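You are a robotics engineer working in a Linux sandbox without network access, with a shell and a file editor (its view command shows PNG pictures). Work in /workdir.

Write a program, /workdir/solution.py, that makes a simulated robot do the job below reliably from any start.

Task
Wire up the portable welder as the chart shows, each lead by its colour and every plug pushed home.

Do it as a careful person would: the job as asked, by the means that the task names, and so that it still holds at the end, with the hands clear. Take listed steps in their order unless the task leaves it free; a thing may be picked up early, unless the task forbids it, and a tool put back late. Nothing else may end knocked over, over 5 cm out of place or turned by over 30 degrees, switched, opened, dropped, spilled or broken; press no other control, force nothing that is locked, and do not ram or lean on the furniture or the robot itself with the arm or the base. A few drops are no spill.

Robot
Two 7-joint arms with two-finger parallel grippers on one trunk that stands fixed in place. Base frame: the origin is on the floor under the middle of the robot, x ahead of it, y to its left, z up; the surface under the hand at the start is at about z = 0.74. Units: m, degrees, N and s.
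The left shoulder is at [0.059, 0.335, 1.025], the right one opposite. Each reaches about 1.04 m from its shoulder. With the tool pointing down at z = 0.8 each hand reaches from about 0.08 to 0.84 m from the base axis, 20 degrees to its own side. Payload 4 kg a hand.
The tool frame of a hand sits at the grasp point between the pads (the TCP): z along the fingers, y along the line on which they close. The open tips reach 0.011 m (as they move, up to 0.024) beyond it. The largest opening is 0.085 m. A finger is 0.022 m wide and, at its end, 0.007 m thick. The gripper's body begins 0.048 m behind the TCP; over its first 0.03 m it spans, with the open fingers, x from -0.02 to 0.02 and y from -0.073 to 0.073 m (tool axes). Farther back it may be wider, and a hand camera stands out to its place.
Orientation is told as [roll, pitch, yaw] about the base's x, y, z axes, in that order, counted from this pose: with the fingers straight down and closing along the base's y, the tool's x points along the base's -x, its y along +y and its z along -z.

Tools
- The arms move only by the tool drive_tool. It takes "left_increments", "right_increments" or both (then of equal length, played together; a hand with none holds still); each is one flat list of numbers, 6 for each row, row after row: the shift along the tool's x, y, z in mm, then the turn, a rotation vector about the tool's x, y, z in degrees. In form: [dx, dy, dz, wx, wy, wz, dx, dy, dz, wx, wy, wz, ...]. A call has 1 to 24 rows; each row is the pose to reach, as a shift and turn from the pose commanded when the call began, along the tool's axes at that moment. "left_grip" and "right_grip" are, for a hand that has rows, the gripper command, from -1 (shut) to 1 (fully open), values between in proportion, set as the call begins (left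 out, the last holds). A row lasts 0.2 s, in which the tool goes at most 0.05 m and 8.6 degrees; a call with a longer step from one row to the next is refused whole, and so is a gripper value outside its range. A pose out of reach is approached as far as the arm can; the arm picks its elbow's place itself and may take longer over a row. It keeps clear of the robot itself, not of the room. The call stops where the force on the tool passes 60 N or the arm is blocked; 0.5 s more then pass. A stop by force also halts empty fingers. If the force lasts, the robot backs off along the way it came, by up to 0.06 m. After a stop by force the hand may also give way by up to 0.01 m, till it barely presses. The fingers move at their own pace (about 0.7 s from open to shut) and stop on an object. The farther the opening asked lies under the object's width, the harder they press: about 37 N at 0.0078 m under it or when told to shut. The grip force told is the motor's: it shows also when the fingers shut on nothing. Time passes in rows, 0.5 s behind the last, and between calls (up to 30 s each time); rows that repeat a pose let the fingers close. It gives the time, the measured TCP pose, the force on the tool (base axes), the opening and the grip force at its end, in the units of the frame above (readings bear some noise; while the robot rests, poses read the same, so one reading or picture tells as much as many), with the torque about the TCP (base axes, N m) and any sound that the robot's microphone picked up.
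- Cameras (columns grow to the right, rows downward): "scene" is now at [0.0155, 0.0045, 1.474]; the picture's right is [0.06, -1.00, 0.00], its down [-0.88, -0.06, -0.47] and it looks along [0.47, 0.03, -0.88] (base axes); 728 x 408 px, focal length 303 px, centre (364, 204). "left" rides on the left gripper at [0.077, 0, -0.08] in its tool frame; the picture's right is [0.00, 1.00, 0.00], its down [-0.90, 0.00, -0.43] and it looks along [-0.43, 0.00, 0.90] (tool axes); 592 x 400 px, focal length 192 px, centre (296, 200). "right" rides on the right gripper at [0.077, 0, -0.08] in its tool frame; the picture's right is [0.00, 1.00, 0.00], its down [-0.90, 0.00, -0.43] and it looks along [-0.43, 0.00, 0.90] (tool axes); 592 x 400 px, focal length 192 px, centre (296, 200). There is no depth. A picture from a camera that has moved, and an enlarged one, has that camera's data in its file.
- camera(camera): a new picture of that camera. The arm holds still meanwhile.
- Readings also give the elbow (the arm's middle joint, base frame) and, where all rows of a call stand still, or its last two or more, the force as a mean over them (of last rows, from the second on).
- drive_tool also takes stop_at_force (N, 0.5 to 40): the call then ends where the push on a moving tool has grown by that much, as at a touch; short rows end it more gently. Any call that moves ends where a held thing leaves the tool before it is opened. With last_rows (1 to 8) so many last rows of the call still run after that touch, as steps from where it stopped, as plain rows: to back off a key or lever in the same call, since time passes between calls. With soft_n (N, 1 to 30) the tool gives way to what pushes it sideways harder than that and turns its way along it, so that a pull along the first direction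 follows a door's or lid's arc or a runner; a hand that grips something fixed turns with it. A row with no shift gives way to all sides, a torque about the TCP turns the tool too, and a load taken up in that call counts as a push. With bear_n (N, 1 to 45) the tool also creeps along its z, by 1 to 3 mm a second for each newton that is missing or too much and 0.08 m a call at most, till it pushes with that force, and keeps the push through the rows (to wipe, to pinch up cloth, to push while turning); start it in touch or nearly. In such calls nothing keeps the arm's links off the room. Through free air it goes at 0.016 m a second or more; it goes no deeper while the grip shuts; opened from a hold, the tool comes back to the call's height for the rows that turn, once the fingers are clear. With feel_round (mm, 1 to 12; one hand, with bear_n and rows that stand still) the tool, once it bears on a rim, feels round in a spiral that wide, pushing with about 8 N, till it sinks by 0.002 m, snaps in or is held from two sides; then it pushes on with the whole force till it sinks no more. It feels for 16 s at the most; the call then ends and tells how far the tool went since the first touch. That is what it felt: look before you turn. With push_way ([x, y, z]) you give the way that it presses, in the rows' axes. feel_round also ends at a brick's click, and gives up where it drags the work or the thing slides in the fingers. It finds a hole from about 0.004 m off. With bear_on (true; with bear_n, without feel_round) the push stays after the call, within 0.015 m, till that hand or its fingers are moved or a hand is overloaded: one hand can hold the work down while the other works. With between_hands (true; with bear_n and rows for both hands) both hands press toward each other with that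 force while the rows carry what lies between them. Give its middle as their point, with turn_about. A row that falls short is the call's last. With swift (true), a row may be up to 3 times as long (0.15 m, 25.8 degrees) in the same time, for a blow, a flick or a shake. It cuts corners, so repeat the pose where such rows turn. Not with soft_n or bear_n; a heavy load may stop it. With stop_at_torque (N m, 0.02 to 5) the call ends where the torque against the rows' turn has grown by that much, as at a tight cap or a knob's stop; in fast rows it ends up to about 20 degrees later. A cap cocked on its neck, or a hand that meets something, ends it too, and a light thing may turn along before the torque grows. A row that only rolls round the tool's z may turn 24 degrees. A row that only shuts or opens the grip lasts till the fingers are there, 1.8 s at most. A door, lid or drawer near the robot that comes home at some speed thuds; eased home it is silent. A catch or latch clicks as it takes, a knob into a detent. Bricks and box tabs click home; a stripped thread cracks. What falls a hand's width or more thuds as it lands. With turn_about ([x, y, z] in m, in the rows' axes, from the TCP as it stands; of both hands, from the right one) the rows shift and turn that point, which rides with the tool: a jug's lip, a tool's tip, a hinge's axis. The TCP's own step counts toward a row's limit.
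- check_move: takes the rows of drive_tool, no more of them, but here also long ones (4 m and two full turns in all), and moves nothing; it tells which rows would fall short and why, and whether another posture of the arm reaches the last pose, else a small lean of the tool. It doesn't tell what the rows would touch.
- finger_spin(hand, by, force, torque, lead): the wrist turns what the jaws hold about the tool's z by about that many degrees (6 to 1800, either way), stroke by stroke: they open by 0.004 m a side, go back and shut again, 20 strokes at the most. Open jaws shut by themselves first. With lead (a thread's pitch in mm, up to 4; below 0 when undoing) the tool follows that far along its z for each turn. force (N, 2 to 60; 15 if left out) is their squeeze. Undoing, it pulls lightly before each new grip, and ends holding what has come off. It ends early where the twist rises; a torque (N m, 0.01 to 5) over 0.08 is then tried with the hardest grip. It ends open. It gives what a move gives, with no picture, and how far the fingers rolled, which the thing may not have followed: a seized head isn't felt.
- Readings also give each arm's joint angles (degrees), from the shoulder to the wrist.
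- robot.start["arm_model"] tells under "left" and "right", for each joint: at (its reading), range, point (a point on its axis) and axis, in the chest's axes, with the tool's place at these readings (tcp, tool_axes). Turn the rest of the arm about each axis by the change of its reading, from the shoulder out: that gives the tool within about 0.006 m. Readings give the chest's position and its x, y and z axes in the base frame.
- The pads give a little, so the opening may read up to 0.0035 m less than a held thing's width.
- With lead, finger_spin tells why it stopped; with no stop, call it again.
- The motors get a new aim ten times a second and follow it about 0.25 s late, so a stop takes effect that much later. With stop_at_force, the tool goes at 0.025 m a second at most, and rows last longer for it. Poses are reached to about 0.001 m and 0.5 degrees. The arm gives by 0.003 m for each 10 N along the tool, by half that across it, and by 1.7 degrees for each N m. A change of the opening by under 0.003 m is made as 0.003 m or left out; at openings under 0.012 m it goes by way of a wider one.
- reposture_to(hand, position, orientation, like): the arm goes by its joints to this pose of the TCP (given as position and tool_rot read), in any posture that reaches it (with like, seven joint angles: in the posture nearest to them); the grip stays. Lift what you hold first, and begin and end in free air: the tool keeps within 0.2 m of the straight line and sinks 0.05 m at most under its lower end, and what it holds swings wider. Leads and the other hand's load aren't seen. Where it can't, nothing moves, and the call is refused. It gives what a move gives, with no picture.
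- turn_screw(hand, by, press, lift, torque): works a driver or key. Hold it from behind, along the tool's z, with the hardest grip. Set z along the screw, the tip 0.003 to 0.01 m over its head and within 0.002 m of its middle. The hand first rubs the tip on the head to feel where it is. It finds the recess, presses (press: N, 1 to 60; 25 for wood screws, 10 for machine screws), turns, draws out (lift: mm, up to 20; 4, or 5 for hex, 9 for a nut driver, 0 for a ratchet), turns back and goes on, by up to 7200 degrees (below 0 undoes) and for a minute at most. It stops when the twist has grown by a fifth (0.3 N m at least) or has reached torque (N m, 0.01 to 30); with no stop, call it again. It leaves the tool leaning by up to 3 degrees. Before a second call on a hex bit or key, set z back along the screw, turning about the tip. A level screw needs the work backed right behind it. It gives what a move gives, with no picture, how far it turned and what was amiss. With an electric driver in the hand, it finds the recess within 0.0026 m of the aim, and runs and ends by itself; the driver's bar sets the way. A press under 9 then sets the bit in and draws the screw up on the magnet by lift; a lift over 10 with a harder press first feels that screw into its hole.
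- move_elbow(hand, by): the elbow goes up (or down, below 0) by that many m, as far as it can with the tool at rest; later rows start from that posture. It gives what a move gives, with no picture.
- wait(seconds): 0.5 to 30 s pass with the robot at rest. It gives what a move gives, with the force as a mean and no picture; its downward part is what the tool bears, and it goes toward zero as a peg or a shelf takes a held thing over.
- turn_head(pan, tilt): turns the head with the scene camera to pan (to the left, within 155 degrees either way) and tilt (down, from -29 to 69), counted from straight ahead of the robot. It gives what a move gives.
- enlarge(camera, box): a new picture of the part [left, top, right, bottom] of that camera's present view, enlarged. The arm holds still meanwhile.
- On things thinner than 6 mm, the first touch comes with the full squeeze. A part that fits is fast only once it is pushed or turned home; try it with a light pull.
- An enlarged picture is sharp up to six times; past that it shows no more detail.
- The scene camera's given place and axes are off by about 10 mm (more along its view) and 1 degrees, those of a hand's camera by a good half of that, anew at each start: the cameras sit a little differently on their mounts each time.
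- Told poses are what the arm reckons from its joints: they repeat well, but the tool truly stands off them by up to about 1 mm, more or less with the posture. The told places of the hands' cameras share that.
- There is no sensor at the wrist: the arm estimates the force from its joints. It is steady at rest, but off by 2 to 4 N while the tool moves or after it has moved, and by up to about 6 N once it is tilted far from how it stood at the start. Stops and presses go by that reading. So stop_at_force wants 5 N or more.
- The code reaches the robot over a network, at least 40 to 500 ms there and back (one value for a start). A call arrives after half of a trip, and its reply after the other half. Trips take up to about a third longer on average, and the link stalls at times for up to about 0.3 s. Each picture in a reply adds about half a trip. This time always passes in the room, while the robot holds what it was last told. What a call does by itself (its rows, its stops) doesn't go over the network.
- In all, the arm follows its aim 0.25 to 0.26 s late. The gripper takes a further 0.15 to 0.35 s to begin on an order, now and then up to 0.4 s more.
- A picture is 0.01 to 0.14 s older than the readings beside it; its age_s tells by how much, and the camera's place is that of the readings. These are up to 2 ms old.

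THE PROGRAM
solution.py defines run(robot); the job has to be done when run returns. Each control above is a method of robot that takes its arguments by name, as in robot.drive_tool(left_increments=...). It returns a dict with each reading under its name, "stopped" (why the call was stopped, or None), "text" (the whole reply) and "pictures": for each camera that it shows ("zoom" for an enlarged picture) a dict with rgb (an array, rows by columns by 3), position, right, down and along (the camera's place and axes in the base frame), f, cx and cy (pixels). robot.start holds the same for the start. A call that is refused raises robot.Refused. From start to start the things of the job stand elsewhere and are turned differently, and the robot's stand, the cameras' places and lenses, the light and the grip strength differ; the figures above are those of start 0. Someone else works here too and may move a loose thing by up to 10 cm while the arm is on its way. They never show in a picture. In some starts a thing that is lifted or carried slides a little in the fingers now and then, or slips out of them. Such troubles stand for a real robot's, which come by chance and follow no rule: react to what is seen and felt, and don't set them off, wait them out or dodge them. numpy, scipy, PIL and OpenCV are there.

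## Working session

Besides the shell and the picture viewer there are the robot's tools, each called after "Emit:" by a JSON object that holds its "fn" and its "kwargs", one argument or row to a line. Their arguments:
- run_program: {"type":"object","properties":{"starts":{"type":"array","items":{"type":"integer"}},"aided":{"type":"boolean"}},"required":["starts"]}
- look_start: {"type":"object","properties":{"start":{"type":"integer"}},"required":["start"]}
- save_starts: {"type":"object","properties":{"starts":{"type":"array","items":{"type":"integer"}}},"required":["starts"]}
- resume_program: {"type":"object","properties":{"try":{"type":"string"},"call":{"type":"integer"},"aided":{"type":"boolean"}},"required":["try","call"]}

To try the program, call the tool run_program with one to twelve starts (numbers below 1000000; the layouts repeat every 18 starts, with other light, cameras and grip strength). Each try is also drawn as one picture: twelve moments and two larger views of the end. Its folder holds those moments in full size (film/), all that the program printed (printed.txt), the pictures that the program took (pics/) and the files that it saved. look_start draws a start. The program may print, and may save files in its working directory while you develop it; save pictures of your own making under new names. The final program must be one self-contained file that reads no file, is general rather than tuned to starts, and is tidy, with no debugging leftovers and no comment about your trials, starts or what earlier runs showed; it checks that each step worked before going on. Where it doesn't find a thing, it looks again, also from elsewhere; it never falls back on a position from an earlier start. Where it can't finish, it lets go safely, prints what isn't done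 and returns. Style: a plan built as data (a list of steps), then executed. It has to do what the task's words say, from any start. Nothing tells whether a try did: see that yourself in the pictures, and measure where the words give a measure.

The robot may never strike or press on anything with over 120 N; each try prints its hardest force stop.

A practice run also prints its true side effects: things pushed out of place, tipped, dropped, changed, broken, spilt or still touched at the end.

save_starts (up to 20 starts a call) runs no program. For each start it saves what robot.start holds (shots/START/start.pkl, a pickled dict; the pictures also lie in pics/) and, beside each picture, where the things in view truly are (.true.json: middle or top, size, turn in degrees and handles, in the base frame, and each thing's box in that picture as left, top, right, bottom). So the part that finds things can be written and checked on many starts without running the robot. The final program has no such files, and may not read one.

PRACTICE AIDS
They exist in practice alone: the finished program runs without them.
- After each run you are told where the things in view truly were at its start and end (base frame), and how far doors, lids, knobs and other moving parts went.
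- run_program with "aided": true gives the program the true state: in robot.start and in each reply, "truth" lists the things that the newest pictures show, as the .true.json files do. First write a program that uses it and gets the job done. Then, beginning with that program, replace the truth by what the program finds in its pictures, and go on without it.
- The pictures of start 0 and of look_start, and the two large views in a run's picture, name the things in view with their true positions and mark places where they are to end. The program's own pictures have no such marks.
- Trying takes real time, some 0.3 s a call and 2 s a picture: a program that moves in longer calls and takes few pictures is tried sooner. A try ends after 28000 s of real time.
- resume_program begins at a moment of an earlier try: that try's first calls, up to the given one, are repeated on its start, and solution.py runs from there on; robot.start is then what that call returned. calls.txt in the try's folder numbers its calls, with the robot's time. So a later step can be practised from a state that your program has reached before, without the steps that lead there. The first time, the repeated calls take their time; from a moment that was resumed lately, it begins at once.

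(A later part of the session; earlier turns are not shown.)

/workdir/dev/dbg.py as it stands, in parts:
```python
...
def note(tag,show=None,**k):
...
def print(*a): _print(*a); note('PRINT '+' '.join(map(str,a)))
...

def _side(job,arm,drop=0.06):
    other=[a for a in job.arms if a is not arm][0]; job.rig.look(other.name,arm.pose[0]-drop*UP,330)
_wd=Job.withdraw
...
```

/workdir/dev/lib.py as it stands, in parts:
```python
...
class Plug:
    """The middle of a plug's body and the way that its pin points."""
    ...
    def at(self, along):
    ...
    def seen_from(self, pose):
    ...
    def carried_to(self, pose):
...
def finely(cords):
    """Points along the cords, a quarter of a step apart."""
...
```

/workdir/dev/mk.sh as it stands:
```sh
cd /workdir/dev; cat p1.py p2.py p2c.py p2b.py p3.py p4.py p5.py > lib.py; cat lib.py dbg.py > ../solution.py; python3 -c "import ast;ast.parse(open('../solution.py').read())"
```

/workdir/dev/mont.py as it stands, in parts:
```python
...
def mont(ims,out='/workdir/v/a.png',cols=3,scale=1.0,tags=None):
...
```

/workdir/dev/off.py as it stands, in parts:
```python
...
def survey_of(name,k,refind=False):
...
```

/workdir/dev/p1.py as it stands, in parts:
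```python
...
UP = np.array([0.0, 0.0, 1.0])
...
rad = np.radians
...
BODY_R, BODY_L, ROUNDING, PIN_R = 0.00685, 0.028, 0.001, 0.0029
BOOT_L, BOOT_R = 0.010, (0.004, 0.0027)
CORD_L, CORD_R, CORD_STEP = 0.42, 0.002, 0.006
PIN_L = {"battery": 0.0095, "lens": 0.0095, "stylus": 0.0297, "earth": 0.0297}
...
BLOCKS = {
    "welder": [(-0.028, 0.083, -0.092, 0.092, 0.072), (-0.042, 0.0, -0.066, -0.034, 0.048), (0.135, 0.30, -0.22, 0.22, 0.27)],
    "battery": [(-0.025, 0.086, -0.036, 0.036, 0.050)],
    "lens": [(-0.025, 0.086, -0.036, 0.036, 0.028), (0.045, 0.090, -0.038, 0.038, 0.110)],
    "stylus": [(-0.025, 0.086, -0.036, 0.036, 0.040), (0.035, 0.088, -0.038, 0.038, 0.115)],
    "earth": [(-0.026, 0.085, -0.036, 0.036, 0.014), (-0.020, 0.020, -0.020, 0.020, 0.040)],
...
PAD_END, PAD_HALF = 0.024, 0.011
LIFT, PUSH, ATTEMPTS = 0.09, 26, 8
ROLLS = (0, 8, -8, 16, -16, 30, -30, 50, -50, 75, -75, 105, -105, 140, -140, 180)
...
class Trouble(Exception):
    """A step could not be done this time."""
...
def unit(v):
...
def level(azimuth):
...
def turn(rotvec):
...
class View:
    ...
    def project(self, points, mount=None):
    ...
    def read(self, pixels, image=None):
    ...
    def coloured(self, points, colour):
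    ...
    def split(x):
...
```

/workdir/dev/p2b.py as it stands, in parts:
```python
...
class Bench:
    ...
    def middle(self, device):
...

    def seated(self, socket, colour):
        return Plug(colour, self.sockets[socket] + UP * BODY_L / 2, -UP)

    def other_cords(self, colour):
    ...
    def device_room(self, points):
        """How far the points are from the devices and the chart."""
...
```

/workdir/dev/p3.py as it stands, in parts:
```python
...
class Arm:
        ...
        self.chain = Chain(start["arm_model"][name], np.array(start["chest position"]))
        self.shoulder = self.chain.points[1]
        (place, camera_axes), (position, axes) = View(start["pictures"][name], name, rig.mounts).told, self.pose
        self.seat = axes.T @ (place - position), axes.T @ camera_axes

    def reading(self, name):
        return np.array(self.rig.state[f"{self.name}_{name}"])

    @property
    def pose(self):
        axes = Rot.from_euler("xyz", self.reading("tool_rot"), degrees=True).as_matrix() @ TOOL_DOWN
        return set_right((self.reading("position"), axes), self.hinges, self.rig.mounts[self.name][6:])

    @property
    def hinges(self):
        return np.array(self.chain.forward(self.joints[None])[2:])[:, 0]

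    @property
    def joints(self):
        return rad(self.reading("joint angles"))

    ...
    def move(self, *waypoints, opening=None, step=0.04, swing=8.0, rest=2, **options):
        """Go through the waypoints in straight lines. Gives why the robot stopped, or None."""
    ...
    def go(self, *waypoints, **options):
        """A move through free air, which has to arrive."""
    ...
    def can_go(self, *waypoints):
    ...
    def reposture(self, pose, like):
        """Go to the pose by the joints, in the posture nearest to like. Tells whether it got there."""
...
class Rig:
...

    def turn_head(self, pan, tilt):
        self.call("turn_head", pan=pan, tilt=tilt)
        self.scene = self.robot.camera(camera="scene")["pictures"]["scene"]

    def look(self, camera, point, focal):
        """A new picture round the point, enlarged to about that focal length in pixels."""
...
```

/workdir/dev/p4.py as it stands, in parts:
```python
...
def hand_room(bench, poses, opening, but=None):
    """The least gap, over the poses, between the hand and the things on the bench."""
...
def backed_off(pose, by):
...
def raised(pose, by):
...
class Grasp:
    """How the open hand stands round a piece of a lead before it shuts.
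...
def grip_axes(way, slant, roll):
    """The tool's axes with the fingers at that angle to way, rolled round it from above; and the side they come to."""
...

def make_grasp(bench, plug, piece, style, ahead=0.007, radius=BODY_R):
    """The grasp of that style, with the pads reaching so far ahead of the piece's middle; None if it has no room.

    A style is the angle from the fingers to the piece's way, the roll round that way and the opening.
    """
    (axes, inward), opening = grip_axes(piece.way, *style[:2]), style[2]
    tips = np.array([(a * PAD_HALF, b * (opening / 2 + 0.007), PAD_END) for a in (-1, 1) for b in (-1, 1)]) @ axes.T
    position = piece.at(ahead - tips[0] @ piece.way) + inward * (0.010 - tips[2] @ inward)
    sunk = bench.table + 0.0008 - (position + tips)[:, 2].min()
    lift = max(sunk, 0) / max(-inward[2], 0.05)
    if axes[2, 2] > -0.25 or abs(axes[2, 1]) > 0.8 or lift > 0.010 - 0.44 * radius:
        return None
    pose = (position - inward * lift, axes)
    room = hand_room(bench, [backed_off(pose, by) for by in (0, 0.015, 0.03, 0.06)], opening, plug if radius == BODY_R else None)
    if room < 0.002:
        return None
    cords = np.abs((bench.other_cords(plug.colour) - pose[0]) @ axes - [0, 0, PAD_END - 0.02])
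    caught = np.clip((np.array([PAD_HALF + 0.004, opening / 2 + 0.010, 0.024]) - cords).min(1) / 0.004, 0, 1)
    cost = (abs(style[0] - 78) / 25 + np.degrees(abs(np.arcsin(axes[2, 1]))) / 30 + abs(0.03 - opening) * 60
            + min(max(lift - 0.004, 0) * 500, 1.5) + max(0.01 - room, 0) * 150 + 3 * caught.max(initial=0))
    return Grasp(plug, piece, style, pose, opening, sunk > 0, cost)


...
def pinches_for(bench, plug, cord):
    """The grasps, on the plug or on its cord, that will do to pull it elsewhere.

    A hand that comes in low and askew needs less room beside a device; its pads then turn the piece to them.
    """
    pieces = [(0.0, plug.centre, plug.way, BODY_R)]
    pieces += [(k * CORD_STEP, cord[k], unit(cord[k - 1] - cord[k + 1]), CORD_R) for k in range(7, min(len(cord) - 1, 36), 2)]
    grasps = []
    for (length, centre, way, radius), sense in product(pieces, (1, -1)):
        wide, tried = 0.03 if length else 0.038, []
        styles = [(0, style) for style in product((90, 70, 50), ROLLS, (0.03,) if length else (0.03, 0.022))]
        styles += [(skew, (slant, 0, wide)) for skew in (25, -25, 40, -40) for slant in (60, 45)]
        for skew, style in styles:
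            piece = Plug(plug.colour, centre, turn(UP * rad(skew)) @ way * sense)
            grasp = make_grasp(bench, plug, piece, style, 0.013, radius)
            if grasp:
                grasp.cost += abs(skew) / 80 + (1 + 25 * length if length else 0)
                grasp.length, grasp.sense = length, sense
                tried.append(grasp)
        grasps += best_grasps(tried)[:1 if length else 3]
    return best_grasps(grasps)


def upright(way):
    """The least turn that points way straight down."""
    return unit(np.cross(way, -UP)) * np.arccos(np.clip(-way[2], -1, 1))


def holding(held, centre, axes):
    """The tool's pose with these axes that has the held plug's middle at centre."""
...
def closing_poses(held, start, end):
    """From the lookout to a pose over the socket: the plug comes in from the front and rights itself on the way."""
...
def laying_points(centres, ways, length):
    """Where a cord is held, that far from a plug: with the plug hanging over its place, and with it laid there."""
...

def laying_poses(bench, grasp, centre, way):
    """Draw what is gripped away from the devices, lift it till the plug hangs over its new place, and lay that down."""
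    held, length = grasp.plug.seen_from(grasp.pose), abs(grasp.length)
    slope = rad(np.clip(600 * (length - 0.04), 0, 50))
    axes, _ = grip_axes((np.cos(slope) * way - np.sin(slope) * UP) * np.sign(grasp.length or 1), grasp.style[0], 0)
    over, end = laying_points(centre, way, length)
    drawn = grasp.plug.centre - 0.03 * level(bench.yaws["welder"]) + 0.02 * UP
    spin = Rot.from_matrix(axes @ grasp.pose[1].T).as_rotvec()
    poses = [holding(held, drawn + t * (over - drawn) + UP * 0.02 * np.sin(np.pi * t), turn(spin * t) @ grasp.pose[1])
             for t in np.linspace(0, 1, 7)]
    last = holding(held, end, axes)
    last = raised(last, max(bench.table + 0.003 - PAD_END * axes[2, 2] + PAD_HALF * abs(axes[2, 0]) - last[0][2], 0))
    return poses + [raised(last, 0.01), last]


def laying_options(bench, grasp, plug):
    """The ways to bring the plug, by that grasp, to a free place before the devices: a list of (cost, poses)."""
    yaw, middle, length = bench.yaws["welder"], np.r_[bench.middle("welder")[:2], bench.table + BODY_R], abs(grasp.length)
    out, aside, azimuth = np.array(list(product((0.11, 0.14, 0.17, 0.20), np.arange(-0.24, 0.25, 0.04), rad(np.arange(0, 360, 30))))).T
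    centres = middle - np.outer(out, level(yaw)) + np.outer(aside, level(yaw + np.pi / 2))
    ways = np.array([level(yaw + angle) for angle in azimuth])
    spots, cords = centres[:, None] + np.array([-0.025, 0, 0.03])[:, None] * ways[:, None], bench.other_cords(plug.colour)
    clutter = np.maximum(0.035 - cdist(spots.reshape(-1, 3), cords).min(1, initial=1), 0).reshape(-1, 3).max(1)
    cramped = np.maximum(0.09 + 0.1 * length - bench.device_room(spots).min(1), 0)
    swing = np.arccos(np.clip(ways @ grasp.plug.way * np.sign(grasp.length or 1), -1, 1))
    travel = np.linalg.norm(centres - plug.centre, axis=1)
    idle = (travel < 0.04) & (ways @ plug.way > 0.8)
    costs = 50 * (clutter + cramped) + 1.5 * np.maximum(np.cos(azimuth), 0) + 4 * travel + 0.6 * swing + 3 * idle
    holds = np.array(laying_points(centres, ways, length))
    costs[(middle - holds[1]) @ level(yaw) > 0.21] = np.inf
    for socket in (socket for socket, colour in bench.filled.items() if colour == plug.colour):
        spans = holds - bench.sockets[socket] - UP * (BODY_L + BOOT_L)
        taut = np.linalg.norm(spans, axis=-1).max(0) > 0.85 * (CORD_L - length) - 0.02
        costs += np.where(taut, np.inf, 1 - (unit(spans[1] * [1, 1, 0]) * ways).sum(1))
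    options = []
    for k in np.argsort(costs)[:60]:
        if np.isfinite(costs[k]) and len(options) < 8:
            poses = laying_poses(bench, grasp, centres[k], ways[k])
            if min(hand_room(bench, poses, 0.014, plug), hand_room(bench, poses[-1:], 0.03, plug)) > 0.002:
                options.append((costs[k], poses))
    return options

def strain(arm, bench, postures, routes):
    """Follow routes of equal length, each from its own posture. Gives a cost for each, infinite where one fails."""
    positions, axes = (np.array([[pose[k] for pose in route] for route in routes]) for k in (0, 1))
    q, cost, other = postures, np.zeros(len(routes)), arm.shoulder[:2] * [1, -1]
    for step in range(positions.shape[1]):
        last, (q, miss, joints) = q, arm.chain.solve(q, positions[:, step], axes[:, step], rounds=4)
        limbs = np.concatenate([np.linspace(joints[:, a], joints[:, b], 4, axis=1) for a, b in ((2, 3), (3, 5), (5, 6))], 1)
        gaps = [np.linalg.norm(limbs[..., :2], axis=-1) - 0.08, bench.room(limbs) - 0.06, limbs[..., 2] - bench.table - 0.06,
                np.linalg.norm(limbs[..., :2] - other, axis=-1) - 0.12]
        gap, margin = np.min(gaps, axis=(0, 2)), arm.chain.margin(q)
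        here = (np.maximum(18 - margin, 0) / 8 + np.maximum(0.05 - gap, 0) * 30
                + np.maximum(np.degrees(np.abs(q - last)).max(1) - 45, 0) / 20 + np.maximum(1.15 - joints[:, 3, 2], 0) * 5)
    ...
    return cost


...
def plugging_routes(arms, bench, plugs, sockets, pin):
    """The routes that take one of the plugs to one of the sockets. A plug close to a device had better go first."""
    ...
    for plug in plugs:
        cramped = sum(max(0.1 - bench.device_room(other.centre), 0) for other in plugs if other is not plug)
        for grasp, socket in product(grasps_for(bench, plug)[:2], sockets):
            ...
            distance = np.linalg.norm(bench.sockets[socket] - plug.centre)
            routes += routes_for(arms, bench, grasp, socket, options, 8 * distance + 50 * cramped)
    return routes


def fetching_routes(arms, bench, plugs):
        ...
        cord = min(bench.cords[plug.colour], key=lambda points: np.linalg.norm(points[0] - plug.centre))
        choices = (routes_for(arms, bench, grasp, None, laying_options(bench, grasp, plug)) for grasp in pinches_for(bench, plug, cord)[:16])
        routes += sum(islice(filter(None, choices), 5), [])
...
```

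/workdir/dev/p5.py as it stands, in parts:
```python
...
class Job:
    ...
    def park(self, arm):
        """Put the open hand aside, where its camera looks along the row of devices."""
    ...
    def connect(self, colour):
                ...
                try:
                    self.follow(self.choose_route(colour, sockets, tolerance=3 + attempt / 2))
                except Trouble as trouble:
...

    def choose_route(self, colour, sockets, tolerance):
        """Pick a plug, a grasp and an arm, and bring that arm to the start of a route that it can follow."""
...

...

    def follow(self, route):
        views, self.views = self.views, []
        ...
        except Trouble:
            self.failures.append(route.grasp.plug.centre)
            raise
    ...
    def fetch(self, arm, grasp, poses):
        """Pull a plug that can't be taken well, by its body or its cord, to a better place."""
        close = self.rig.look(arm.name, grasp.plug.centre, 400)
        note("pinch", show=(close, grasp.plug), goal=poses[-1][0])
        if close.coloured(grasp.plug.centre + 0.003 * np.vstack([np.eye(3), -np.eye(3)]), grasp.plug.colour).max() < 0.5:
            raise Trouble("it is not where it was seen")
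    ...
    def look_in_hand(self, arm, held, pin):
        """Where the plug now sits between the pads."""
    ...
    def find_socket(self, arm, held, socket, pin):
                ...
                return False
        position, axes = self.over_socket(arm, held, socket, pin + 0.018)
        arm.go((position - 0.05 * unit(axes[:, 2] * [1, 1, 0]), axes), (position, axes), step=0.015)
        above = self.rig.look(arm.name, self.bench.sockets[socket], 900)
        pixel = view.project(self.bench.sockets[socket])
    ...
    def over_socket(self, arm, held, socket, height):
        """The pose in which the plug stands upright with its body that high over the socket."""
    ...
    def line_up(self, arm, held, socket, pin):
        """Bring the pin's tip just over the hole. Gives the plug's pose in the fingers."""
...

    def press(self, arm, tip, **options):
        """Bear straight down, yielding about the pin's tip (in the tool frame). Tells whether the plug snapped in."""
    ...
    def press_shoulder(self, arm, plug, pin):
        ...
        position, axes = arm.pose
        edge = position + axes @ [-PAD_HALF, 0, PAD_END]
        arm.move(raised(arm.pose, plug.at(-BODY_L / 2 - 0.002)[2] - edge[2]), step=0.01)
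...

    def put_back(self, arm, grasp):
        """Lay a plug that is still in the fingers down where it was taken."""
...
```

```bash
cd /workdir/dev; python3 - <<'E'
s=open('p4.py').read()
s=s.replace("for k in range(7, min(len(cord) - 1, 36), 2)]","for k in range(5, min(len(cord) - 1, 36), 2)]")
s=s.replace('''        wide, tried = 0.03 if length else 0.038, []
        styles = [(0, style) for style in product((90, 70, 50), ROLLS, (0.03,) if length else (0.03, 0.022))]
        styles += [(skew, (slant, 0, wide)) for skew in (25, -25, 40, -40) for slant in (60, 45)]
''','''        styles, tried = [(0, style) for style in product((90, 70, 50), ROLLS, (0.03,) if length else (0.03, 0.022))], []
        styles += [(skew, (slant, 0, 0.014 + 2 * radius + 0.012 * abs(np.tan(rad(skew)))))
                   for skew in (25, -25, 40, -40, 52, -52) for slant in (60, 45)]
''')
a=s.index('def laying_poses'); b=s.index('def strain(')
s=s[:a]+'''def laying_poses(bench, grasp, centre, way):
    """Lift what is gripped till the plug hangs over its new place, and lay that down."""
    held = grasp.piece.seen_from(grasp.pose)
    slope = rad(np.clip(600 * (grasp.length - 0.04), 0, 50))
    axes, _ = grip_axes((np.cos(slope) * way - np.sin(slope) * UP) * grasp.sense, grasp.style[0], 0)
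    over, end = laying_points(centre, way, grasp.length)
    drawn = grasp.piece.centre - 0.025 * grasp.pose[1][:, 2]
    spin = Rot.from_matrix(axes @ grasp.pose[1].T).as_rotvec()
    poses = [holding(held, drawn + t * (over - drawn) + UP * 0.01 * np.sin(np.pi * t), turn(spin * t * t) @ grasp.pose[1])
             for t in np.linspace(0, 1, 7)]
    last = holding(held, end, axes)
    last = raised(last, max(bench.table + 0.003 - PAD_END * axes[2, 2] + PAD_HALF * abs(axes[2, 0]) - last[0][2], 0))
    return poses + [raised(last, 0.01), last]


def laying_options(bench, grasp):
    """The ways to bring the plug, by that grasp, to a free place before the devices: a list of (cost, poses)."""
    plug, length, (middle, yaw) = grasp.plug, grasp.length, bench.row()
    out, aside, azimuth = np.array(list(product(np.arange(0.10, 0.181, 0.016), np.arange(-0.24, 0.25, 0.02), rad(np.arange(0, 360, 30))))).T
    centres = middle + UP * BODY_R - np.outer(out, level(yaw)) + np.outer(aside, level(yaw + np.pi / 2))
    ways = np.array([level(yaw + angle) for angle in azimuth])
    spots = centres[:, None] + np.array([-0.02, 0, 0.02])[:, None] * ways[:, None]
    others = [other.at(np.arange(-0.06, 0.045, 0.01)) for other in bench.loose if other is not plug]
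    gap = cdist(spots.reshape(-1, 3), np.concatenate([bench.other_cords(plug.colour)] + others)).min(1, initial=1).reshape(-1, 3).min(1)
    cramped = np.maximum(0.08 + 0.15 * length - bench.device_room(spots).min(1), 0)
    swing = np.arccos(np.clip(ways @ grasp.piece.way * grasp.sense, -1, 1))
    travel = np.linalg.norm(centres - plug.centre, axis=1)
    idle = (travel < 0.025) & (ways @ plug.way > 0.8)
    costs = (25 * np.maximum(0.045 - gap, 0) + 150 * np.maximum(0.03 - gap, 0) + 70 * cramped
             + 1.5 * np.maximum(np.cos(azimuth), 0) + 10 * travel + 0.6 * swing + 3 * idle)
    holds = np.array(laying_points(centres, ways, length))
    costs[(middle - holds[1]) @ level(yaw) > 0.19] = np.inf
    for socket in (socket for socket, colour in bench.filled.items() if colour == plug.colour):
        spans = holds - bench.sockets[socket] - UP * (BODY_L + BOOT_L)
        taut = np.linalg.norm(spans, axis=-1).max(0) > 0.8 * (CORD_L - length) - 0.02
        costs += np.where(taut, np.inf, (1 - (unit(spans[1] * [1, 1, 0]) * ways).sum(1)) * min(0.3 + 7 * length, 1))
    options = []
    for k in np.argsort(costs)[:60]:
        if np.isfinite(costs[k]) and len(options) < 8:
            poses = laying_poses(bench, grasp, centres[k], ways[k])
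            if min(hand_room(bench, poses, 0.014, plug), hand_room(bench, poses[-1:], 0.03, plug)) > 0.002:
                options.append((costs[k], poses))
    return options


'''+s[b:]
s=s.replace("laying_options(bench, grasp, plug)) for grasp","laying_options(bench, grasp)) for grasp")
s=s.replace("cramped = sum(max(0.1 - bench.device_room(other.centre), 0) for","cramped = sum(max(0.08 - bench.device_room(other.centre), 0) for").replace("8 * distance + 50 * cramped","8 * distance + 120 * cramped")
s=s.replace('''                grasp.cost += abs(skew) / 80 + (1 + 25 * length if length else 0)
''','''                behind = max((centre - bench.row()[0]) @ level(bench.row()[1]), 0)
                grasp.cost += abs(skew) / 80 + (0.5 + 30 * length if length else 0) + 40 * behind
''')
open('p4.py','w').write(s)

s=open('p2b.py').read()
s=s.replace('''    def seated(self''','''    def row(self):
        """A point on the table in the middle of the devices' row, and the way that they face away from."""
        places = [self.middle(device) for device in BLOCKS]
        return np.r_[np.median(places, axis=0)[:2], self.table], np.median(list(self.yaws.values()))

    def seated(self''')
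open('p2b.py','w').write(s)

s=open('p5.py').read()
s=s.replace("self.follow(self.choose_route(colour, sockets, tolerance=3 + attempt / 2))","self.follow(self.choose_route(colour, sockets, attempt))")
a=s.index('    def choose_route'); b=s.index('    def follow(')
s=s[:a]+'''    def choose_route(self, colour, sockets, attempt):
        """Pick a plug, a grasp and an arm, and bring that arm to the start of a route that it can follow.

        A plug stuck close to a device is pulled into the open while the lead's other end is still free.
        """
        def doubt(route):
            return 2 * sum(np.linalg.norm(route.grasp.piece.centre - place) < 0.008 for place in self.failures)

        def enter(routes):
            return self.enter(sorted(routes, key=lambda route: route.cost + doubt(route)))

        plugs = [plug for plug in self.bench.loose if plug.colour == colour]
        note("plugs " + colour, **{f"p{i}": np.r_[p.centre, p.way, self.bench.device_room(p.centre)] for i, p in enumerate(plugs)})
        if not plugs:
            raise Trouble("no loose plug is to be seen")
        routes = plugging_routes(self.arms, self.bench, plugs, sockets, PIN_L[self.chart[colour][1]])
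        easy = [route for route in routes if route.grasp.cost + doubt(route) < 3 + attempt / 2]
        stuck = [plug for plug in plugs if len(sockets) == 2 and attempt < 3 and self.bench.device_room(plug.centre) < 0.06
                 and not any(route.grasp.plug is plug for route in easy)]
        route = (enter(fetching_routes(self.arms, self.bench, stuck)) or enter(easy)
                 or enter(routes + fetching_routes(self.arms, self.bench, plugs)))
        if not route:
            raise Trouble("no way found to take a plug")
        return route

    def enter(self, routes):
        """The first of the routes that its arm, once at the entry, can follow; None if many have failed."""
        tried = []
        for route in routes:
            arm = route.arm
            if len(tried) < 16 and sum(arm is a and np.abs(route.posture - q).max() < rad(10) for a, q in tried) < 3:
                tried.append((arm, route.posture))
                for other in self.arms:
                    if other is not arm:
                        self.park(other)
                if arm.reposture(route.entry, route.posture) and arm.can_go(*route.picking, *route.carrying):
                    note("route", arm=arm.name, socket=route.socket, style=route.grasp.style, s=route.grasp.length, skew=np.degrees(np.arccos(min(1, abs(route.grasp.piece.way @ route.grasp.plug.way)))), at=route.grasp.piece.centre, gcost=route.grasp.cost, cost=route.cost, tried=len(tried))
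                    return route
        return None

'''+s[b:]
s=s.replace("self.failures.append(route.grasp.plug.centre)","self.failures.append(route.grasp.piece.centre)")
s=s.replace('''        close = self.rig.look(arm.name, grasp.plug.centre, 400)
        note("pinch", show=(close, grasp.plug), goal=poses[-1][0])
        if close.coloured(grasp.plug.centre + 0.003''','''        close = self.rig.look(arm.name, grasp.piece.centre, 400)
        note("pinch", show=(close, grasp.piece), goal=poses[-1][0])
        if close.coloured(grasp.piece.centre + 0.003''')
s=s.replace('''        position, axes = self.over_socket(arm, held, socket, pin + 0.018)
        arm.go((position - 0.05 * unit(axes[:, 2] * [1, 1, 0]), axes), (position, axes), step=0.015)
''','''        arm.go(*closing_poses(held, arm.pose, self.over_socket(arm, held, socket, pin + 0.018)), step=0.015)
''')
a=s.index('    def press(self'); b=s.index('    def put_back')
s=s[:a]+'''    def press(self, arm, tip, force, **options):
        """Bear straight down, yielding about the pin's tip (in the tool frame)."""
        before = arm.pose
        stopped = arm.move(push_way=(-UP @ arm.pose[1]).tolist(), turn_about=tip.tolist(), bear_n=force, **options)
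        note("press", n=force, heard=self.rig.heard.split(), went=1000 * (arm.pose[0] - before[0]), F=arm.reading("ft_force"), st=(stopped or "")[28:70])

    def press_firmly(self, arm, tip, force):
        """Press, and ease off again so that the hand is left where it has got to."""
        self.press(arm, tip, force, soft_n=3, rest=10)
        self.press(arm, tip, 2, soft_n=3, rest=6)

    def push_in(self, arm, held, socket, pin):
        """Push the plug home and let it go. Gives False, with the plug lifted clear, if the pin missed the hole."""
        held = self.line_up(arm, held, socket, pin)
        tip, self.rig.heard = held.at(BODY_L / 2 + pin), ""
        self.press(arm, tip, PUSH, feel_round=4)
        if not self.rig.snapped:
            self.press_firmly(arm, tip, PUSH)
        if not self.rig.snapped:
            with suppress(Trouble):
                held = self.look_in_hand(arm, held, pin)
            if held.carried_to(arm.pose).at(BODY_L / 2 + pin)[2] > self.bench.sockets[socket][2] - 0.003:
                arm.go(raised(arm.pose, 0.04), step=0.01)
                return False
        self.bench.filled[socket] = held.colour
        self.press_shoulder(arm, socket, pin)
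        if not self.rig.snapped:
            self.bench.proud.add(socket)
        arm.move(backed_off(arm.pose, 0.04), step=0.015)
        return True

    def press_shoulder(self, arm, socket, pin):
        """Shut the fingers on the boot and push on the back of the plug's body, where they can't slip."""
        place = self.bench.sockets[socket]
        arm.move(opening=0.024)
        for proud in (0.005, 0.011, 0.018, 0.026):
            position, axes = arm.pose
            edge = position + axes @ [-PAD_HALF, 0, PAD_END - 0.012]
            arm.move(raised(arm.pose, place[2] + BODY_L + proud - edge[2]), step=0.01)
            arm.move(opening=0.0)
            note("boot", proud=1000 * proud, width=1000 * arm.reading("gripper_width"))
            if arm.reading("gripper_width") < 0.0095:
                tip = (place - UP * pin - arm.pose[0]) @ arm.pose[1]
                self.press_firmly(arm, tip, PUSH + 8)
                if not self.rig.snapped:
                    self.press_firmly(arm, tip, PUSH + 18)
                note("seated", top=1000 * ((arm.pose[0] + arm.pose[1] @ [-PAD_HALF, 0, PAD_END - 0.006])[2] - place[2] - BODY_L), width=1000 * arm.reading("gripper_width"))
                arm.move(opening=0.024)
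                return
            arm.move(opening=0.024)

'''+s[b:]
open('p5.py','w').write(s)
s=open('p3.py').read()
s=s.replace('''    def turn_head(self''','''    @property
    def snapped(self):
        return "snap" in self.heard

    def turn_head(self''')
open('p3.py','w').write(s)
s=open('dbg.py').read(); s=s[:s.index('\ndef _side')]+'\n'; open('dbg.py','w').write(s)
E
sh mk.sh; cat ../runs/025_start8/printed.txt | cut -c1-200; grep -n "plug.at(-BODY_L" old5/p5.py
```

```text
30.0 [{'name': 'yellow plug', 'centre': [0.37, 0.092, 0.747], 'size': [0.014, 0.014, 0.048], 'yaw': -73.0, 'tilt': 90, 'foot_top_z': [0.737, 0.757]}]
0 t 441.7 at [ 0.7  0.1 -1. ] F [ 1.4  0.5 -1.3] w 0.0235   {'right_grip': -0.43529411764705883}
    [[[0.37, 0.092, 0.747]], [[0.578, 0.032, 0.829]]]
24 t 443.6 at [ 0.5  0.3 23.4] F [ 0.8  1.1 -3. ] w 0.0235   {}
0 t 445.0 at [ 0.6 -0.1 23.6] F [ 0.4 -0.6 -2.3] w 0.0077   {'right_grip': -1.0}
    [[[0.37, 0.092, 0.747]], [[0.577, 0.033, 0.829]]]
0 t 447.7 at [ 1.1 -0.2 23.4] F [-2.  -0.9 11.4] w 0.0077   {'bear_n': 15, 'soft_n': 3}
    [[[0.37, 0.092, 0.747]], [[0.578, 0.033, 0.829]]]
0 t 450.1 at [ 2.7  0.4 20.1] F [-0.1 -0.7 19.8] w 0.0079   {'bear_n': 25, 'soft_n': 3}
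    [[[0.37, 0.092, 0.747]], [[0.578, 0.034, 0.826]]]
0 t 452.5 at [ 3.1  0.3 18.9] F [ 0.6 -1.  30.2] w 0.0079   {'bear_n': 35, 'soft_n': 3}
    [[[0.37, 0.092, 0.747]], [[0.578, 0.034, 0.826]]]
0 t 454.6 at [ 2.4  0.4 20.2] F [ 4.6  1.  -2.4] w 0.0079   {'bear_n': 2, 'soft_n': 3}
0 t 455.9 at [ 1.6 -0.8 19.8] F [-0.4  0.9 -3.8] w 0.0245   {'right_grip': -0.43529411764705883}
    [[[0.37, 0.092, 0.747]], [[0.578, 0.034, 0.826]]]
10 t 457.5 at [ 1.6 -1.2 29.7] F [-0.5  0.2 -3.5] w 0.0245   {}
361:        arm.move(raised(arm.pose, plug.at(-BODY_L / 2 - 0.002)[2] - edge[2]), step=0.01)
```

```bash
cd /workdir/dev; python3 - <<'E'
s=open('p5.py').read()
s=s.replace('''            edge = position + axes @ [-PAD_HALF, 0, PAD_END - 0.012]
            arm.move(raised(arm.pose, place[2] + BODY_L + proud - edge[2]), step=0.01)
''','''            corner = place + UP * (BODY_L + proud) + 0.005 * unit(axes[:, 2] * [1, 1, 0])
            arm.move((corner - axes @ [-PAD_HALF, 0, PAD_END], axes), step=0.01)
''').replace("            position, axes = arm.pose\n            corner","            axes = arm.pose[1]\n            corner").replace("[-PAD_HALF, 0, PAD_END - 0.006]","[-PAD_HALF, 0, PAD_END]")
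open('p5.py','w').write(s)
E
sh mk.sh; cat > t26.py <<'E'
from off import *
np.set_printoptions(precision=3,suppress=True)
ims=[]
for a in sys.argv[1:]:
    name,k,colour=a.split(':')
    views,b,arms,n=survey_of(name,k)
    plugs=sorted([p for p in b.loose if p.colour==colour],key=lambda p:b.device_room(p.centre))[:1]
    t1=time.time(); F=sorted(fetching_routes(arms,b,plugs),key=lambda r:r.cost)
    im=views[0].rgb.copy()
    for r in F[:1]:
        print(a,len(F),f'{time.time()-t1:.1f}s',round(r.cost,1),round(r.grasp.cost,1),r.arm.name,round(r.grasp.length,3),r.grasp.sense,np.round(r.grasp.style,3))
        held=r.grasp.piece.seen_from(r.grasp.pose); px=lambda q:tuple(np.rint(views[0].project(q)).astype(int).tolist())
        P=np.array([r.grasp.piece.centre]+[held.carried_to(p).centre for p in r.carrying])
        cv2.polylines(im,[np.rint(views[0].project(P)).astype(np.int32)],False,(255,0,255),2)
        e=held.carried_to(r.carrying[-1]); e.centre[2]=b.table
        cv2.arrowedLine(im,px(e.centre),px(e.centre+0.05*unit(e.way*[1,1,0])*r.grasp.sense),(0,0,0),2)
        cv2.line(im,px(r.grasp.pose[0]),px(backed_off(r.grasp.pose,0.08)[0]),(255,255,255),2)
    ims.append(im[40:340,100:630])
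mont(ims,cols=3,scale=1)
E
python3 t26.py 023_start2:0:blue 022_start7:0:blue 023_start6:0:blue 023_start9:0:green 023_start12:0:red 023_start14:0:blue 023_start15:0:red 023_start2:1:blue 022_start7:3:yellow
```

```text
023_start2:0:blue 212 1.6s 7.6 6.3 right 0.066 -1 [60.     0.     0.033]
022_start7:0:blue 262 1.5s 3.9 2.8 right 0.0 -1 [60.     0.     0.038]
023_start6:0:blue 259 1.5s 3.8 2.6 right 0.0 -1 [60.     0.     0.038]
023_start9:0:green 338 1.5s 3.3 2.2 right 0.0 -1 [60.     0.     0.033]
023_start12:0:red 313 1.5s 3.5 2.2 left 0.0 -1 [70.     8.     0.022]
023_start14:0:blue 179 1.5s 5.2 2.6 left 0.0 1 [60.     0.     0.038]
023_start15:0:red 317 1.4s 3.0 1.8 left 0.0 -1 [70.     0.     0.022]
023_start2:1:blue 204 2.9s 7.1 5.3 left 0.15 1 [70.    0.    0.03]
022_start7:3:yellow 272 2.0s 4.0 2.9 right 0.0 -1 [60.     0.     0.043]
```

View /workdir/v/a.png

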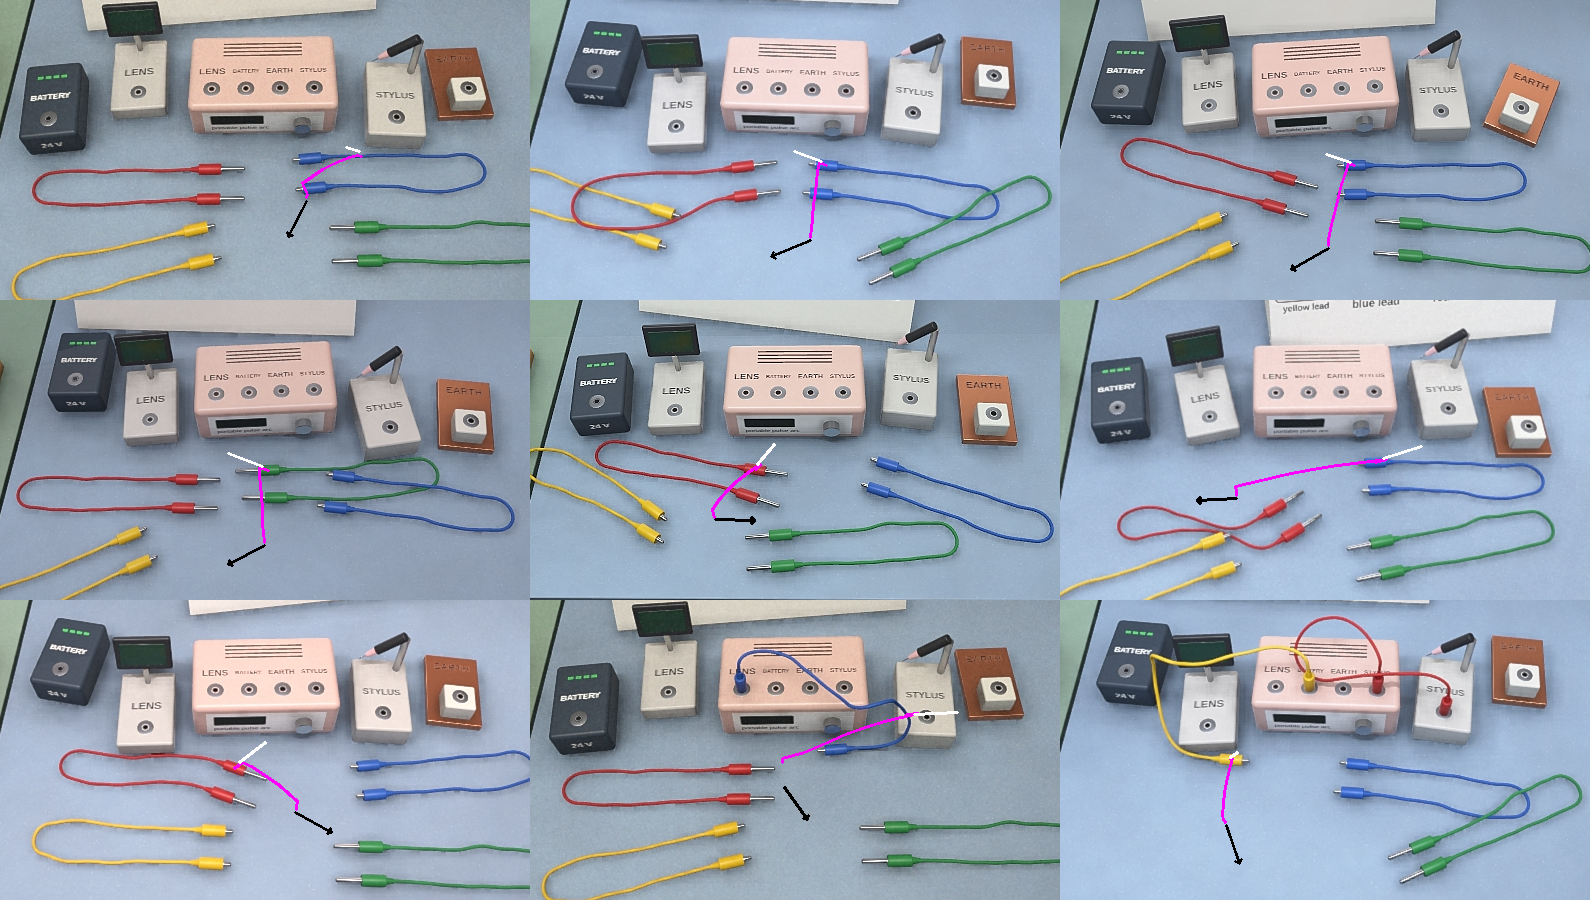

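```bash
cd /workdir/dev; python3 - <<'E'
s=open('p4.py').read()
a=s.index('def make_grasp'); b=s.index('def upright(way)')
s=s[:a]+'''def make_grasp(bench, plug, style, piece=None, length=0.0, sense=1):
    """The grasp of that style on the plug or, just to pull it elsewhere, on a piece of the lead; None if it has no room.

    A style is the angle from the fingers to the piece's way, the roll round that way, the opening and the skew.
    """
    slant, roll, opening, skew = style
    (piece, ahead), radius = (piece, 0.013) if piece else (plug, 0.007), CORD_R if length else BODY_R
    turned = Plug(plug.colour, piece.centre, turn(UP * rad(skew)) @ piece.way * sense)
    axes, inward = grip_axes(turned.way, slant, roll)
    tips = np.array([(a * PAD_HALF, b * (opening / 2 + 0.007), PAD_END) for a in (-1, 1) for b in (-1, 1)]) @ axes.T
    position = turned.at(ahead - tips[0] @ turned.way) + inward * (0.010 - tips[2] @ inward)
    sunk = bench.table + 0.0008 - (position + tips)[:, 2].min()
    lift = max(sunk, 0) / max(-inward[2], 0.05)
    if axes[2, 2] > -0.25 or abs(axes[2, 1]) > 0.8 or lift > 0.010 - 0.44 * radius:
        return None
    pose = (position - inward * lift, axes)
    room = hand_room(bench, [backed_off(pose, by) for by in (0, 0.015, 0.03, 0.06)], opening, None if length else plug)
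    if room < 0.002:
        return None
    own = finely(bench.cords.get(plug.colour, []))
    cords = np.r_[bench.other_cords(plug.colour), own[np.linalg.norm(np.cross(own - piece.centre, piece.way), axis=1) > 0.008]]
    cords = np.abs((cords - pose[0]) @ axes - [0, 0, PAD_END - 0.02])
    caught = np.clip((np.array([PAD_HALF + 0.004, opening / 2 + 0.010, 0.024]) - cords).min(1) / 0.004, 0, 1)
    cost = (abs(slant - 78) / 25 + np.degrees(abs(np.arcsin(axes[2, 1]))) / 30 + abs(0.03 - opening) * 60 + abs(skew) / 80
            + min(max(lift - 0.004, 0) * 500, 1.5) + max(0.01 - room, 0) * 150 + 3 * caught.max(initial=0))
    return Grasp(plug, turned, style, pose, opening, sunk > 0, cost, length, sense)


def best_grasps(grasps):
    return sorted((grasp for grasp in grasps if grasp), key=lambda grasp: grasp.cost)


def grasps_for(bench, plug):
    """The grasps in which the plug can be seen well and pushed home."""
    return best_grasps(make_grasp(bench, plug, style) for style in product((78, 70), ROLLS, (0.03, 0.022), (0,)))


def pinches_for(bench, plug, cord):
    """The grasps, on the plug or on its cord, that will do to pull it elsewhere.

    A hand that comes in low and askew needs less room beside a device; its pads then turn the piece to them.
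    """
    pieces = [(0.0, plug)] + [(k * CORD_STEP, Plug(plug.colour, cord[k], unit(cord[k - 1] - cord[k + 1])))
                              for k in range(5, min(len(cord) - 1, 36), 2)]
    (middle, yaw), grasps = bench.row(), []
    for (length, piece), sense in product(pieces, (1, -1)):
        styles = list(product((90, 70, 50), ROLLS, (0.03,) if length else (0.03, 0.022), (0,)))
        styles += [(slant, 0, (0.018 if length else 0.028) + 0.012 * abs(np.tan(rad(skew))), skew)
                   for skew in (25, -25, 40, -40, 52, -52) for slant in (60, 45)]
        for grasp in best_grasps(make_grasp(bench, plug, style, piece, length, sense) for style in styles)[:1 if length else 3]:
            grasp.cost += 0.5 * bool(length) + 30 * length + 40 * max((piece.centre - middle) @ level(yaw), 0)
            grasps.append(grasp)
    return best_grasps(grasps)


'''+s[b:]
open('p4.py','w').write(s)
s=open('p5.py').read()
s=s.replace("style=route.grasp.style, s=route.grasp.length, skew=np.degrees(np.arccos(min(1, abs(route.grasp.piece.way @ route.grasp.plug.way)))), ","style=np.array(route.grasp.style), s=route.grasp.length, ")
open('p5.py','w').write(s)
E
sh mk.sh; python3 t26.py 023_start2:0:blue 022_start7:0:blue 023_start15:0:red 023_start2:1:blue
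```

```text
023_start2:0:blue 212 1.6s 7.6 6.3 right 0.066 -1 [60.     0.     0.033 52.   ]
022_start7:0:blue 262 1.5s 4.0 2.9 right 0.0 -1 [60.     0.     0.038 40.   ]
023_start15:0:red 317 1.5s 3.0 1.8 left 0.0 -1 [70.     0.     0.022  0.   ]
023_start2:1:blue 204 3.1s 7.1 5.3 left 0.15 1 [70.    0.    0.03  0.  ]
```

Emit:
{"fn": "run_program", "kwargs": {
  "starts": [2,15,12,9]
}}

```text
start 2: the program ran to its end; ended at 853 s after 423 calls; force stops 0; side effects: none; picture: runs/027_start2/film.png
truly, at the start (base frame, m): yellow lead middle [0.251, 0.217, 0.743]; yellow plug middle [0.258, 0.093, 0.747], turned -157.0 degrees; yellow plug middle [0.297, 0.101, 0.747], turned -155.0 degrees; blue lead middle [0.37, -0.162, 0.743]; blue plug middle [0.348, -0.041, 0.747], turned -172.0 degrees; blue plug middle [0.388, -0.038, 0.747], turned -164.0 degrees; red lead middle [0.355, 0.211, 0.743]; red plug middle [0.335, 0.078, 0.747], turned -170.0 degrees; red plug middle [0.375, 0.078, 0.747], turned -13.0 degrees; green lead middle [0.277, -0.223, 0.743]; green plug middle [0.257, -0.09, 0.747], turned -14.0 degrees; green plug middle [0.297, -0.09, 0.747], turned -9.0 degrees; battery pack middle [0.456, 0.289, 0.765], turned -85.0 degrees; lens stand middle [0.508, 0.186, 0.795], turned -87.0 degrees; stylus stand middle [0.457, -0.148, 0.797], turned -94.0 degrees; portable welder middle [0.474, 0.02, 0.776], turned -90.0 degrees
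truly, at the end (base frame, m): yellow lead middle [0.495, 0.17, 0.882]; yellow plug middle [0.426, 0.286, 0.804], turned -20.0 degrees; yellow plug middle [0.452, 0.041, 0.826], turned -24.0 degrees; blue lead middle [0.357, -0.075, 0.76]; blue plug middle [0.274, 0.016, 0.747], turned -137.0 degrees; blue plug middle [0.271, -0.003, 0.748], turned -130.0 degrees; red lead middle [0.438, -0.033, 0.833]; red plug middle [0.427, -0.146, 0.784], turned -36.0 degrees; red plug middle [0.452, -0.043, 0.816], turned -28.0 degrees; green lead middle [0.445, -0.145, 0.828]; green plug middle [0.452, -0.001, 0.816], turned -160.0 degrees; green plug middle [0.468, -0.243, 0.784], turned 175.0 degrees; purple cloth middle [0.409, 0.519, 0.753], its own corners [[0.283, 0.609, 0.746], [0.282, 0.423, 0.748], [0.554, 0.449, 0.746], [0.547, 0.606, 0.746]], 64% lying open; pink mailer left inner wall middle [0.36, -0.498, 0.741], turned to 0.0 degrees (shut 90.0, open 0.0); wooden tray middle [0.41, 0.515, 0.749], turned -90.0 degrees; pink mailer left wall top middle [0.36, -0.53, 0.741], turned to 0.0 degrees (shut 90.0, open 0.0)
truly, parts that move: pink mailer left inner wall turns from 90 (shut) to 0 (open) degrees: 0 at the start, 0 to 0 on the way, 0 at the end; pink mailer left wall top turns from 90 (shut) to 0 (open) degrees: 0 at the start, 0 to 0 on the way, 0 at the end; pink mailer left outer wall turns from 90 (shut) to 0 (open) degrees: -0 at the start, -0 to -0 on the way, -0 at the end
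blue lead: the plug is not where it was seen
blue lead: the plug is not where it was seen
blue lead: the plug is not where it was seen
blue lead: the plug is not where it was seen
blue lead: the plug is not where it was seen
blue lead: the fingers met something on their way down
blue lead: the plug is not where it was seen
the blue lead is not connected after 8 attempts
blue lead: the fingers met something on their way down
blue lead: the fingers met something on their way down
blue lead: the fingers met something on their way down
blue lead: the fingers met something on their way down
blue lead: the fingers met something on their way down
blue lead: the fingers met something on their way down
blue lead: the fingers met something on their way down
blue lead: the fingers met something on their way down
the blue lead is not connected after 8 attempts
Not done: the blue plug is not in the welder's socket; the blue plug is not in the lens's socket

start 15: the program ran to its end; ended at 720 s after 340 calls; force stops 0; side effects: none; picture: runs/027_start15/film.png
truly, at the start (base frame, m): yellow lead middle [0.283, 0.152, 0.743]; yellow plug middle [0.258, 0.031, 0.747], turned -172.0 degrees; yellow plug middle [0.298, 0.029, 0.747], turned -170.0 degrees; blue lead middle [0.38, -0.288, 0.743]; blue plug middle [0.347, -0.169, 0.747], turned -167.0 degrees; blue plug middle [0.386, -0.164, 0.747], turned -130.0 degrees; red lead middle [0.38, 0.132, 0.743]; red plug middle [0.34, 0.01, 0.747], turned 164.0 degrees; red plug middle [0.377, -0.004, 0.747], turned -25.0 degrees; green lead middle [0.258, -0.28, 0.743]; green plug middle [0.24, -0.147, 0.747], turned -15.0 degrees; green plug middle [0.28, -0.147, 0.747], turned -10.0 degrees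; lens stand middle [0.457, 0.121, 0.795], turned -88.0 degrees; battery pack middle [0.53, 0.23, 0.765], turned -100.0 degrees; earth block middle [0.501, -0.291, 0.76], turned -97.0 degrees; stylus stand middle [0.475, -0.185, 0.797], turned -92.0 degrees
truly, at the end (base frame, m): yellow lead middle [0.489, 0.119, 0.83]; yellow plug middle [0.5, 0.235, 0.804], turned -48.0 degrees; yellow plug middle [0.457, -0.011, 0.826], turned 48.0 degrees; blue lead middle [0.426, 0.012, 0.809]; blue plug middle [0.426, 0.12, 0.782], turned -145.0 degrees; blue plug middle [0.456, 0.03, 0.827], turned -152.0 degrees; red lead middle [0.453, -0.061, 0.843]; red plug middle [0.445, -0.184, 0.784], turned -49.0 degrees; red plug middle [0.46, -0.095, 0.816], turned 13.0 degrees; green lead middle [0.498, -0.187, 0.834]; green plug middle [0.472, -0.287, 0.784], turned -173.0 degrees; green plug middle [0.459, -0.053, 0.816], turned -154.0 degrees; purple cloth middle [0.409, 0.469, 0.753], its own corners [[0.283, 0.559, 0.746], [0.282, 0.373, 0.748], [0.553, 0.4, 0.746], [0.546, 0.556, 0.746]], 64% lying open; pink mailer left inner wall middle [0.36, -0.548, 0.741], turned to 0.0 degrees (shut 90.0, open 0.0); wooden tray middle [0.41, 0.465, 0.749], turned -90.0 degrees; pink mailer left wall top middle [0.36, -0.58, 0.741], turned to 0.0 degrees (shut 90.0, open 0.0)
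truly, parts that move: pink mailer left inner wall turns from 90 (shut) to 0 (open) degrees: 0 at the start, 0 to 0 on the way, 0 at the end; pink mailer left wall top turns from 90 (shut) to 0 (open) degrees: 0 at the start, 0 to 0 on the way, 0 at the end; pink mailer left outer wall turns from 90 (shut) to 0 (open) degrees: -0 at the start, -0 to -0 on the way, -0 at the end
Done: all plugs are home.

start 12: the program ran to its end; ended at 617 s after 328 calls; force stops 0; side effects: none; picture: runs/027_start12/film.png
truly, at the start (base frame, m): yellow lead middle [0.41, 0.306, 0.743]; yellow plug middle [0.334, 0.201, 0.747], turned 163.0 degrees; yellow plug middle [0.366, 0.2, 0.747], turned 146.0 degrees; blue lead middle [0.371, -0.21, 0.743]; blue plug middle [0.394, -0.088, 0.747], turned 166.0 degrees; blue plug middle [0.432, -0.102, 0.747], turned -156.0 degrees; red lead middle [0.435, 0.195, 0.743]; red plug middle [0.383, 0.071, 0.747], turned 162.0 degrees; red plug middle [0.422, 0.062, 0.747], turned -149.0 degrees; green lead middle [0.324, -0.088, 0.743]; green plug middle [0.292, 0.043, 0.747], turned -9.0 degrees; green plug middle [0.332, 0.047, 0.747], turned -4.0 degrees; battery pack middle [0.534, 0.288, 0.765], turned -84.0 degrees; lens stand middle [0.536, 0.185, 0.795], turned -88.0 degrees; stylus stand middle [0.545, -0.138, 0.797], turned -98.0 degrees; earth block middle [0.52, -0.243, 0.76], turned -93.0 degrees
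truly, at the end (base frame, m): yellow lead middle [0.546, 0.161, 0.837]; yellow plug middle [0.504, 0.285, 0.804], turned -38.0 degrees; yellow plug middle [0.502, 0.041, 0.826], turned 39.0 degrees; blue lead middle [0.479, 0.072, 0.841]; blue plug middle [0.503, 0.181, 0.782], turned -131.0 degrees; blue plug middle [0.502, 0.083, 0.826], turned 154.0 degrees; red lead middle [0.583, -0.073, 0.851]; red plug middle [0.502, -0.043, 0.816], turned 21.0 degrees; red plug middle [0.515, -0.134, 0.784], turned -94.0 degrees; green lead middle [0.543, -0.112, 0.855]; green plug middle [0.49, -0.241, 0.784], turned -122.0 degrees; green plug middle [0.502, -0.001, 0.816], turned -159.0 degrees; pink mailer left inner wall middle [0.41, -0.498, 0.741], turned to 0.0 degrees (shut 90.0, open 0.0); pink mailer left wall top middle [0.41, -0.53, 0.741], turned to 0.0 degrees (shut 90.0, open 0.0); purple cloth middle [0.459, 0.519, 0.753], its own corners [[0.333, 0.609, 0.746], [0.332, 0.423, 0.748], [0.603, 0.45, 0.746], [0.596, 0.606, 0.746]], 64% lying open; pink mailer left front ear middle [0.329, -0.571, 0.741], turned to -0.0 degrees (shut 90.0, open 0.0)
truly, parts that move: pink mailer left inner wall turns from 90 (shut) to 0 (open) degrees: 0 at the start, 0 to 0 on the way, 0 at the end; pink mailer left wall top turns from 90 (shut) to 0 (open) degrees: 0 at the start, 0 to 0 on the way, 0 at the end; pink mailer left front ear turns from 90 (shut) to 0 (open) degrees: -0 at the start, -0 to -0 on the way, -0 at the end
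Done: all plugs are home.

start 9: the program ran to its end; ended at 568 s after 296 calls; force stops 0; side effects: none; picture: runs/027_start9/film.png
truly, at the start (base frame, m): yellow lead middle [0.238, 0.296, 0.743]; yellow plug middle [0.272, 0.177, 0.747], turned 21.0 degrees; yellow plug middle [0.308, 0.194, 0.747], turned 20.0 degrees; blue lead middle [0.348, -0.19, 0.744]; blue plug middle [0.345, -0.062, 0.747], turned 175.0 degrees; blue plug middle [0.388, -0.075, 0.747], turned 172.0 degrees; red lead middle [0.367, 0.252, 0.743]; red plug middle [0.344, 0.12, 0.747], turned -171.0 degrees; red plug middle [0.384, 0.119, 0.747], turned -14.0 degrees; green lead middle [0.386, -0.105, 0.743]; green plug middle [0.358, 0.023, 0.747], turned -172.0 degrees; green plug middle [0.397, 0.033, 0.747], turned -171.0 degrees; stylus stand middle [0.472, -0.13, 0.797], turned -81.0 degrees; lens stand middle [0.494, 0.184, 0.795], turned -85.0 degrees; portable welder middle [0.499, 0.027, 0.776], turned -87.0 degrees; earth block middle [0.481, -0.244, 0.76], turned -97.0 degrees
truly, at the end (base frame, m): yellow lead middle [0.509, 0.173, 0.84]; yellow plug middle [0.515, 0.286, 0.804], turned -30.0 degrees; yellow plug middle [0.476, 0.047, 0.826], turned -25.0 degrees; blue lead middle [0.474, 0.063, 0.844]; blue plug middle [0.463, 0.181, 0.782], turned -127.0 degrees; blue plug middle [0.474, 0.089, 0.826], turned 154.0 degrees; red lead middle [0.451, -0.021, 0.824]; red plug middle [0.442, -0.135, 0.784], turned -19.0 degrees; red plug middle [0.48, -0.037, 0.816], turned 29.0 degrees; green lead middle [0.487, -0.133, 0.833]; green plug middle [0.451, -0.241, 0.784], turned -122.0 degrees; green plug middle [0.478, 0.005, 0.816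], turned 135.0 degrees; purple cloth middle [0.409, 0.519, 0.753], its own corners [[0.283, 0.609, 0.746], [0.282, 0.423, 0.748], [0.553, 0.45, 0.746], [0.546, 0.606, 0.746]], 64% lying open; pink mailer left inner wall middle [0.36, -0.498, 0.741], turned to 0.0 degrees (shut 90.0, open 0.0); pink mailer left wall top middle [0.36, -0.53, 0.741], turned to 0.0 degrees (shut 90.0, open 0.0); wooden tray middle [0.41, 0.515, 0.749], turned -90.0 degrees
truly, parts that move: pink mailer left inner wall turns from 90 (shut) to 0 (open) degrees: 0 at the start, 0 to 0 on the way, 0 at the end; pink mailer left wall top turns from 90 (shut) to 0 (open) degrees: 0 at the start, 0 to 0 on the way, 0 at the end; pink mailer left outer wall turns from 90 (shut) to 0 (open) degrees: -0 at the start, -0 to -0 on the way, -0 at the end
Done: all plugs are home.
```

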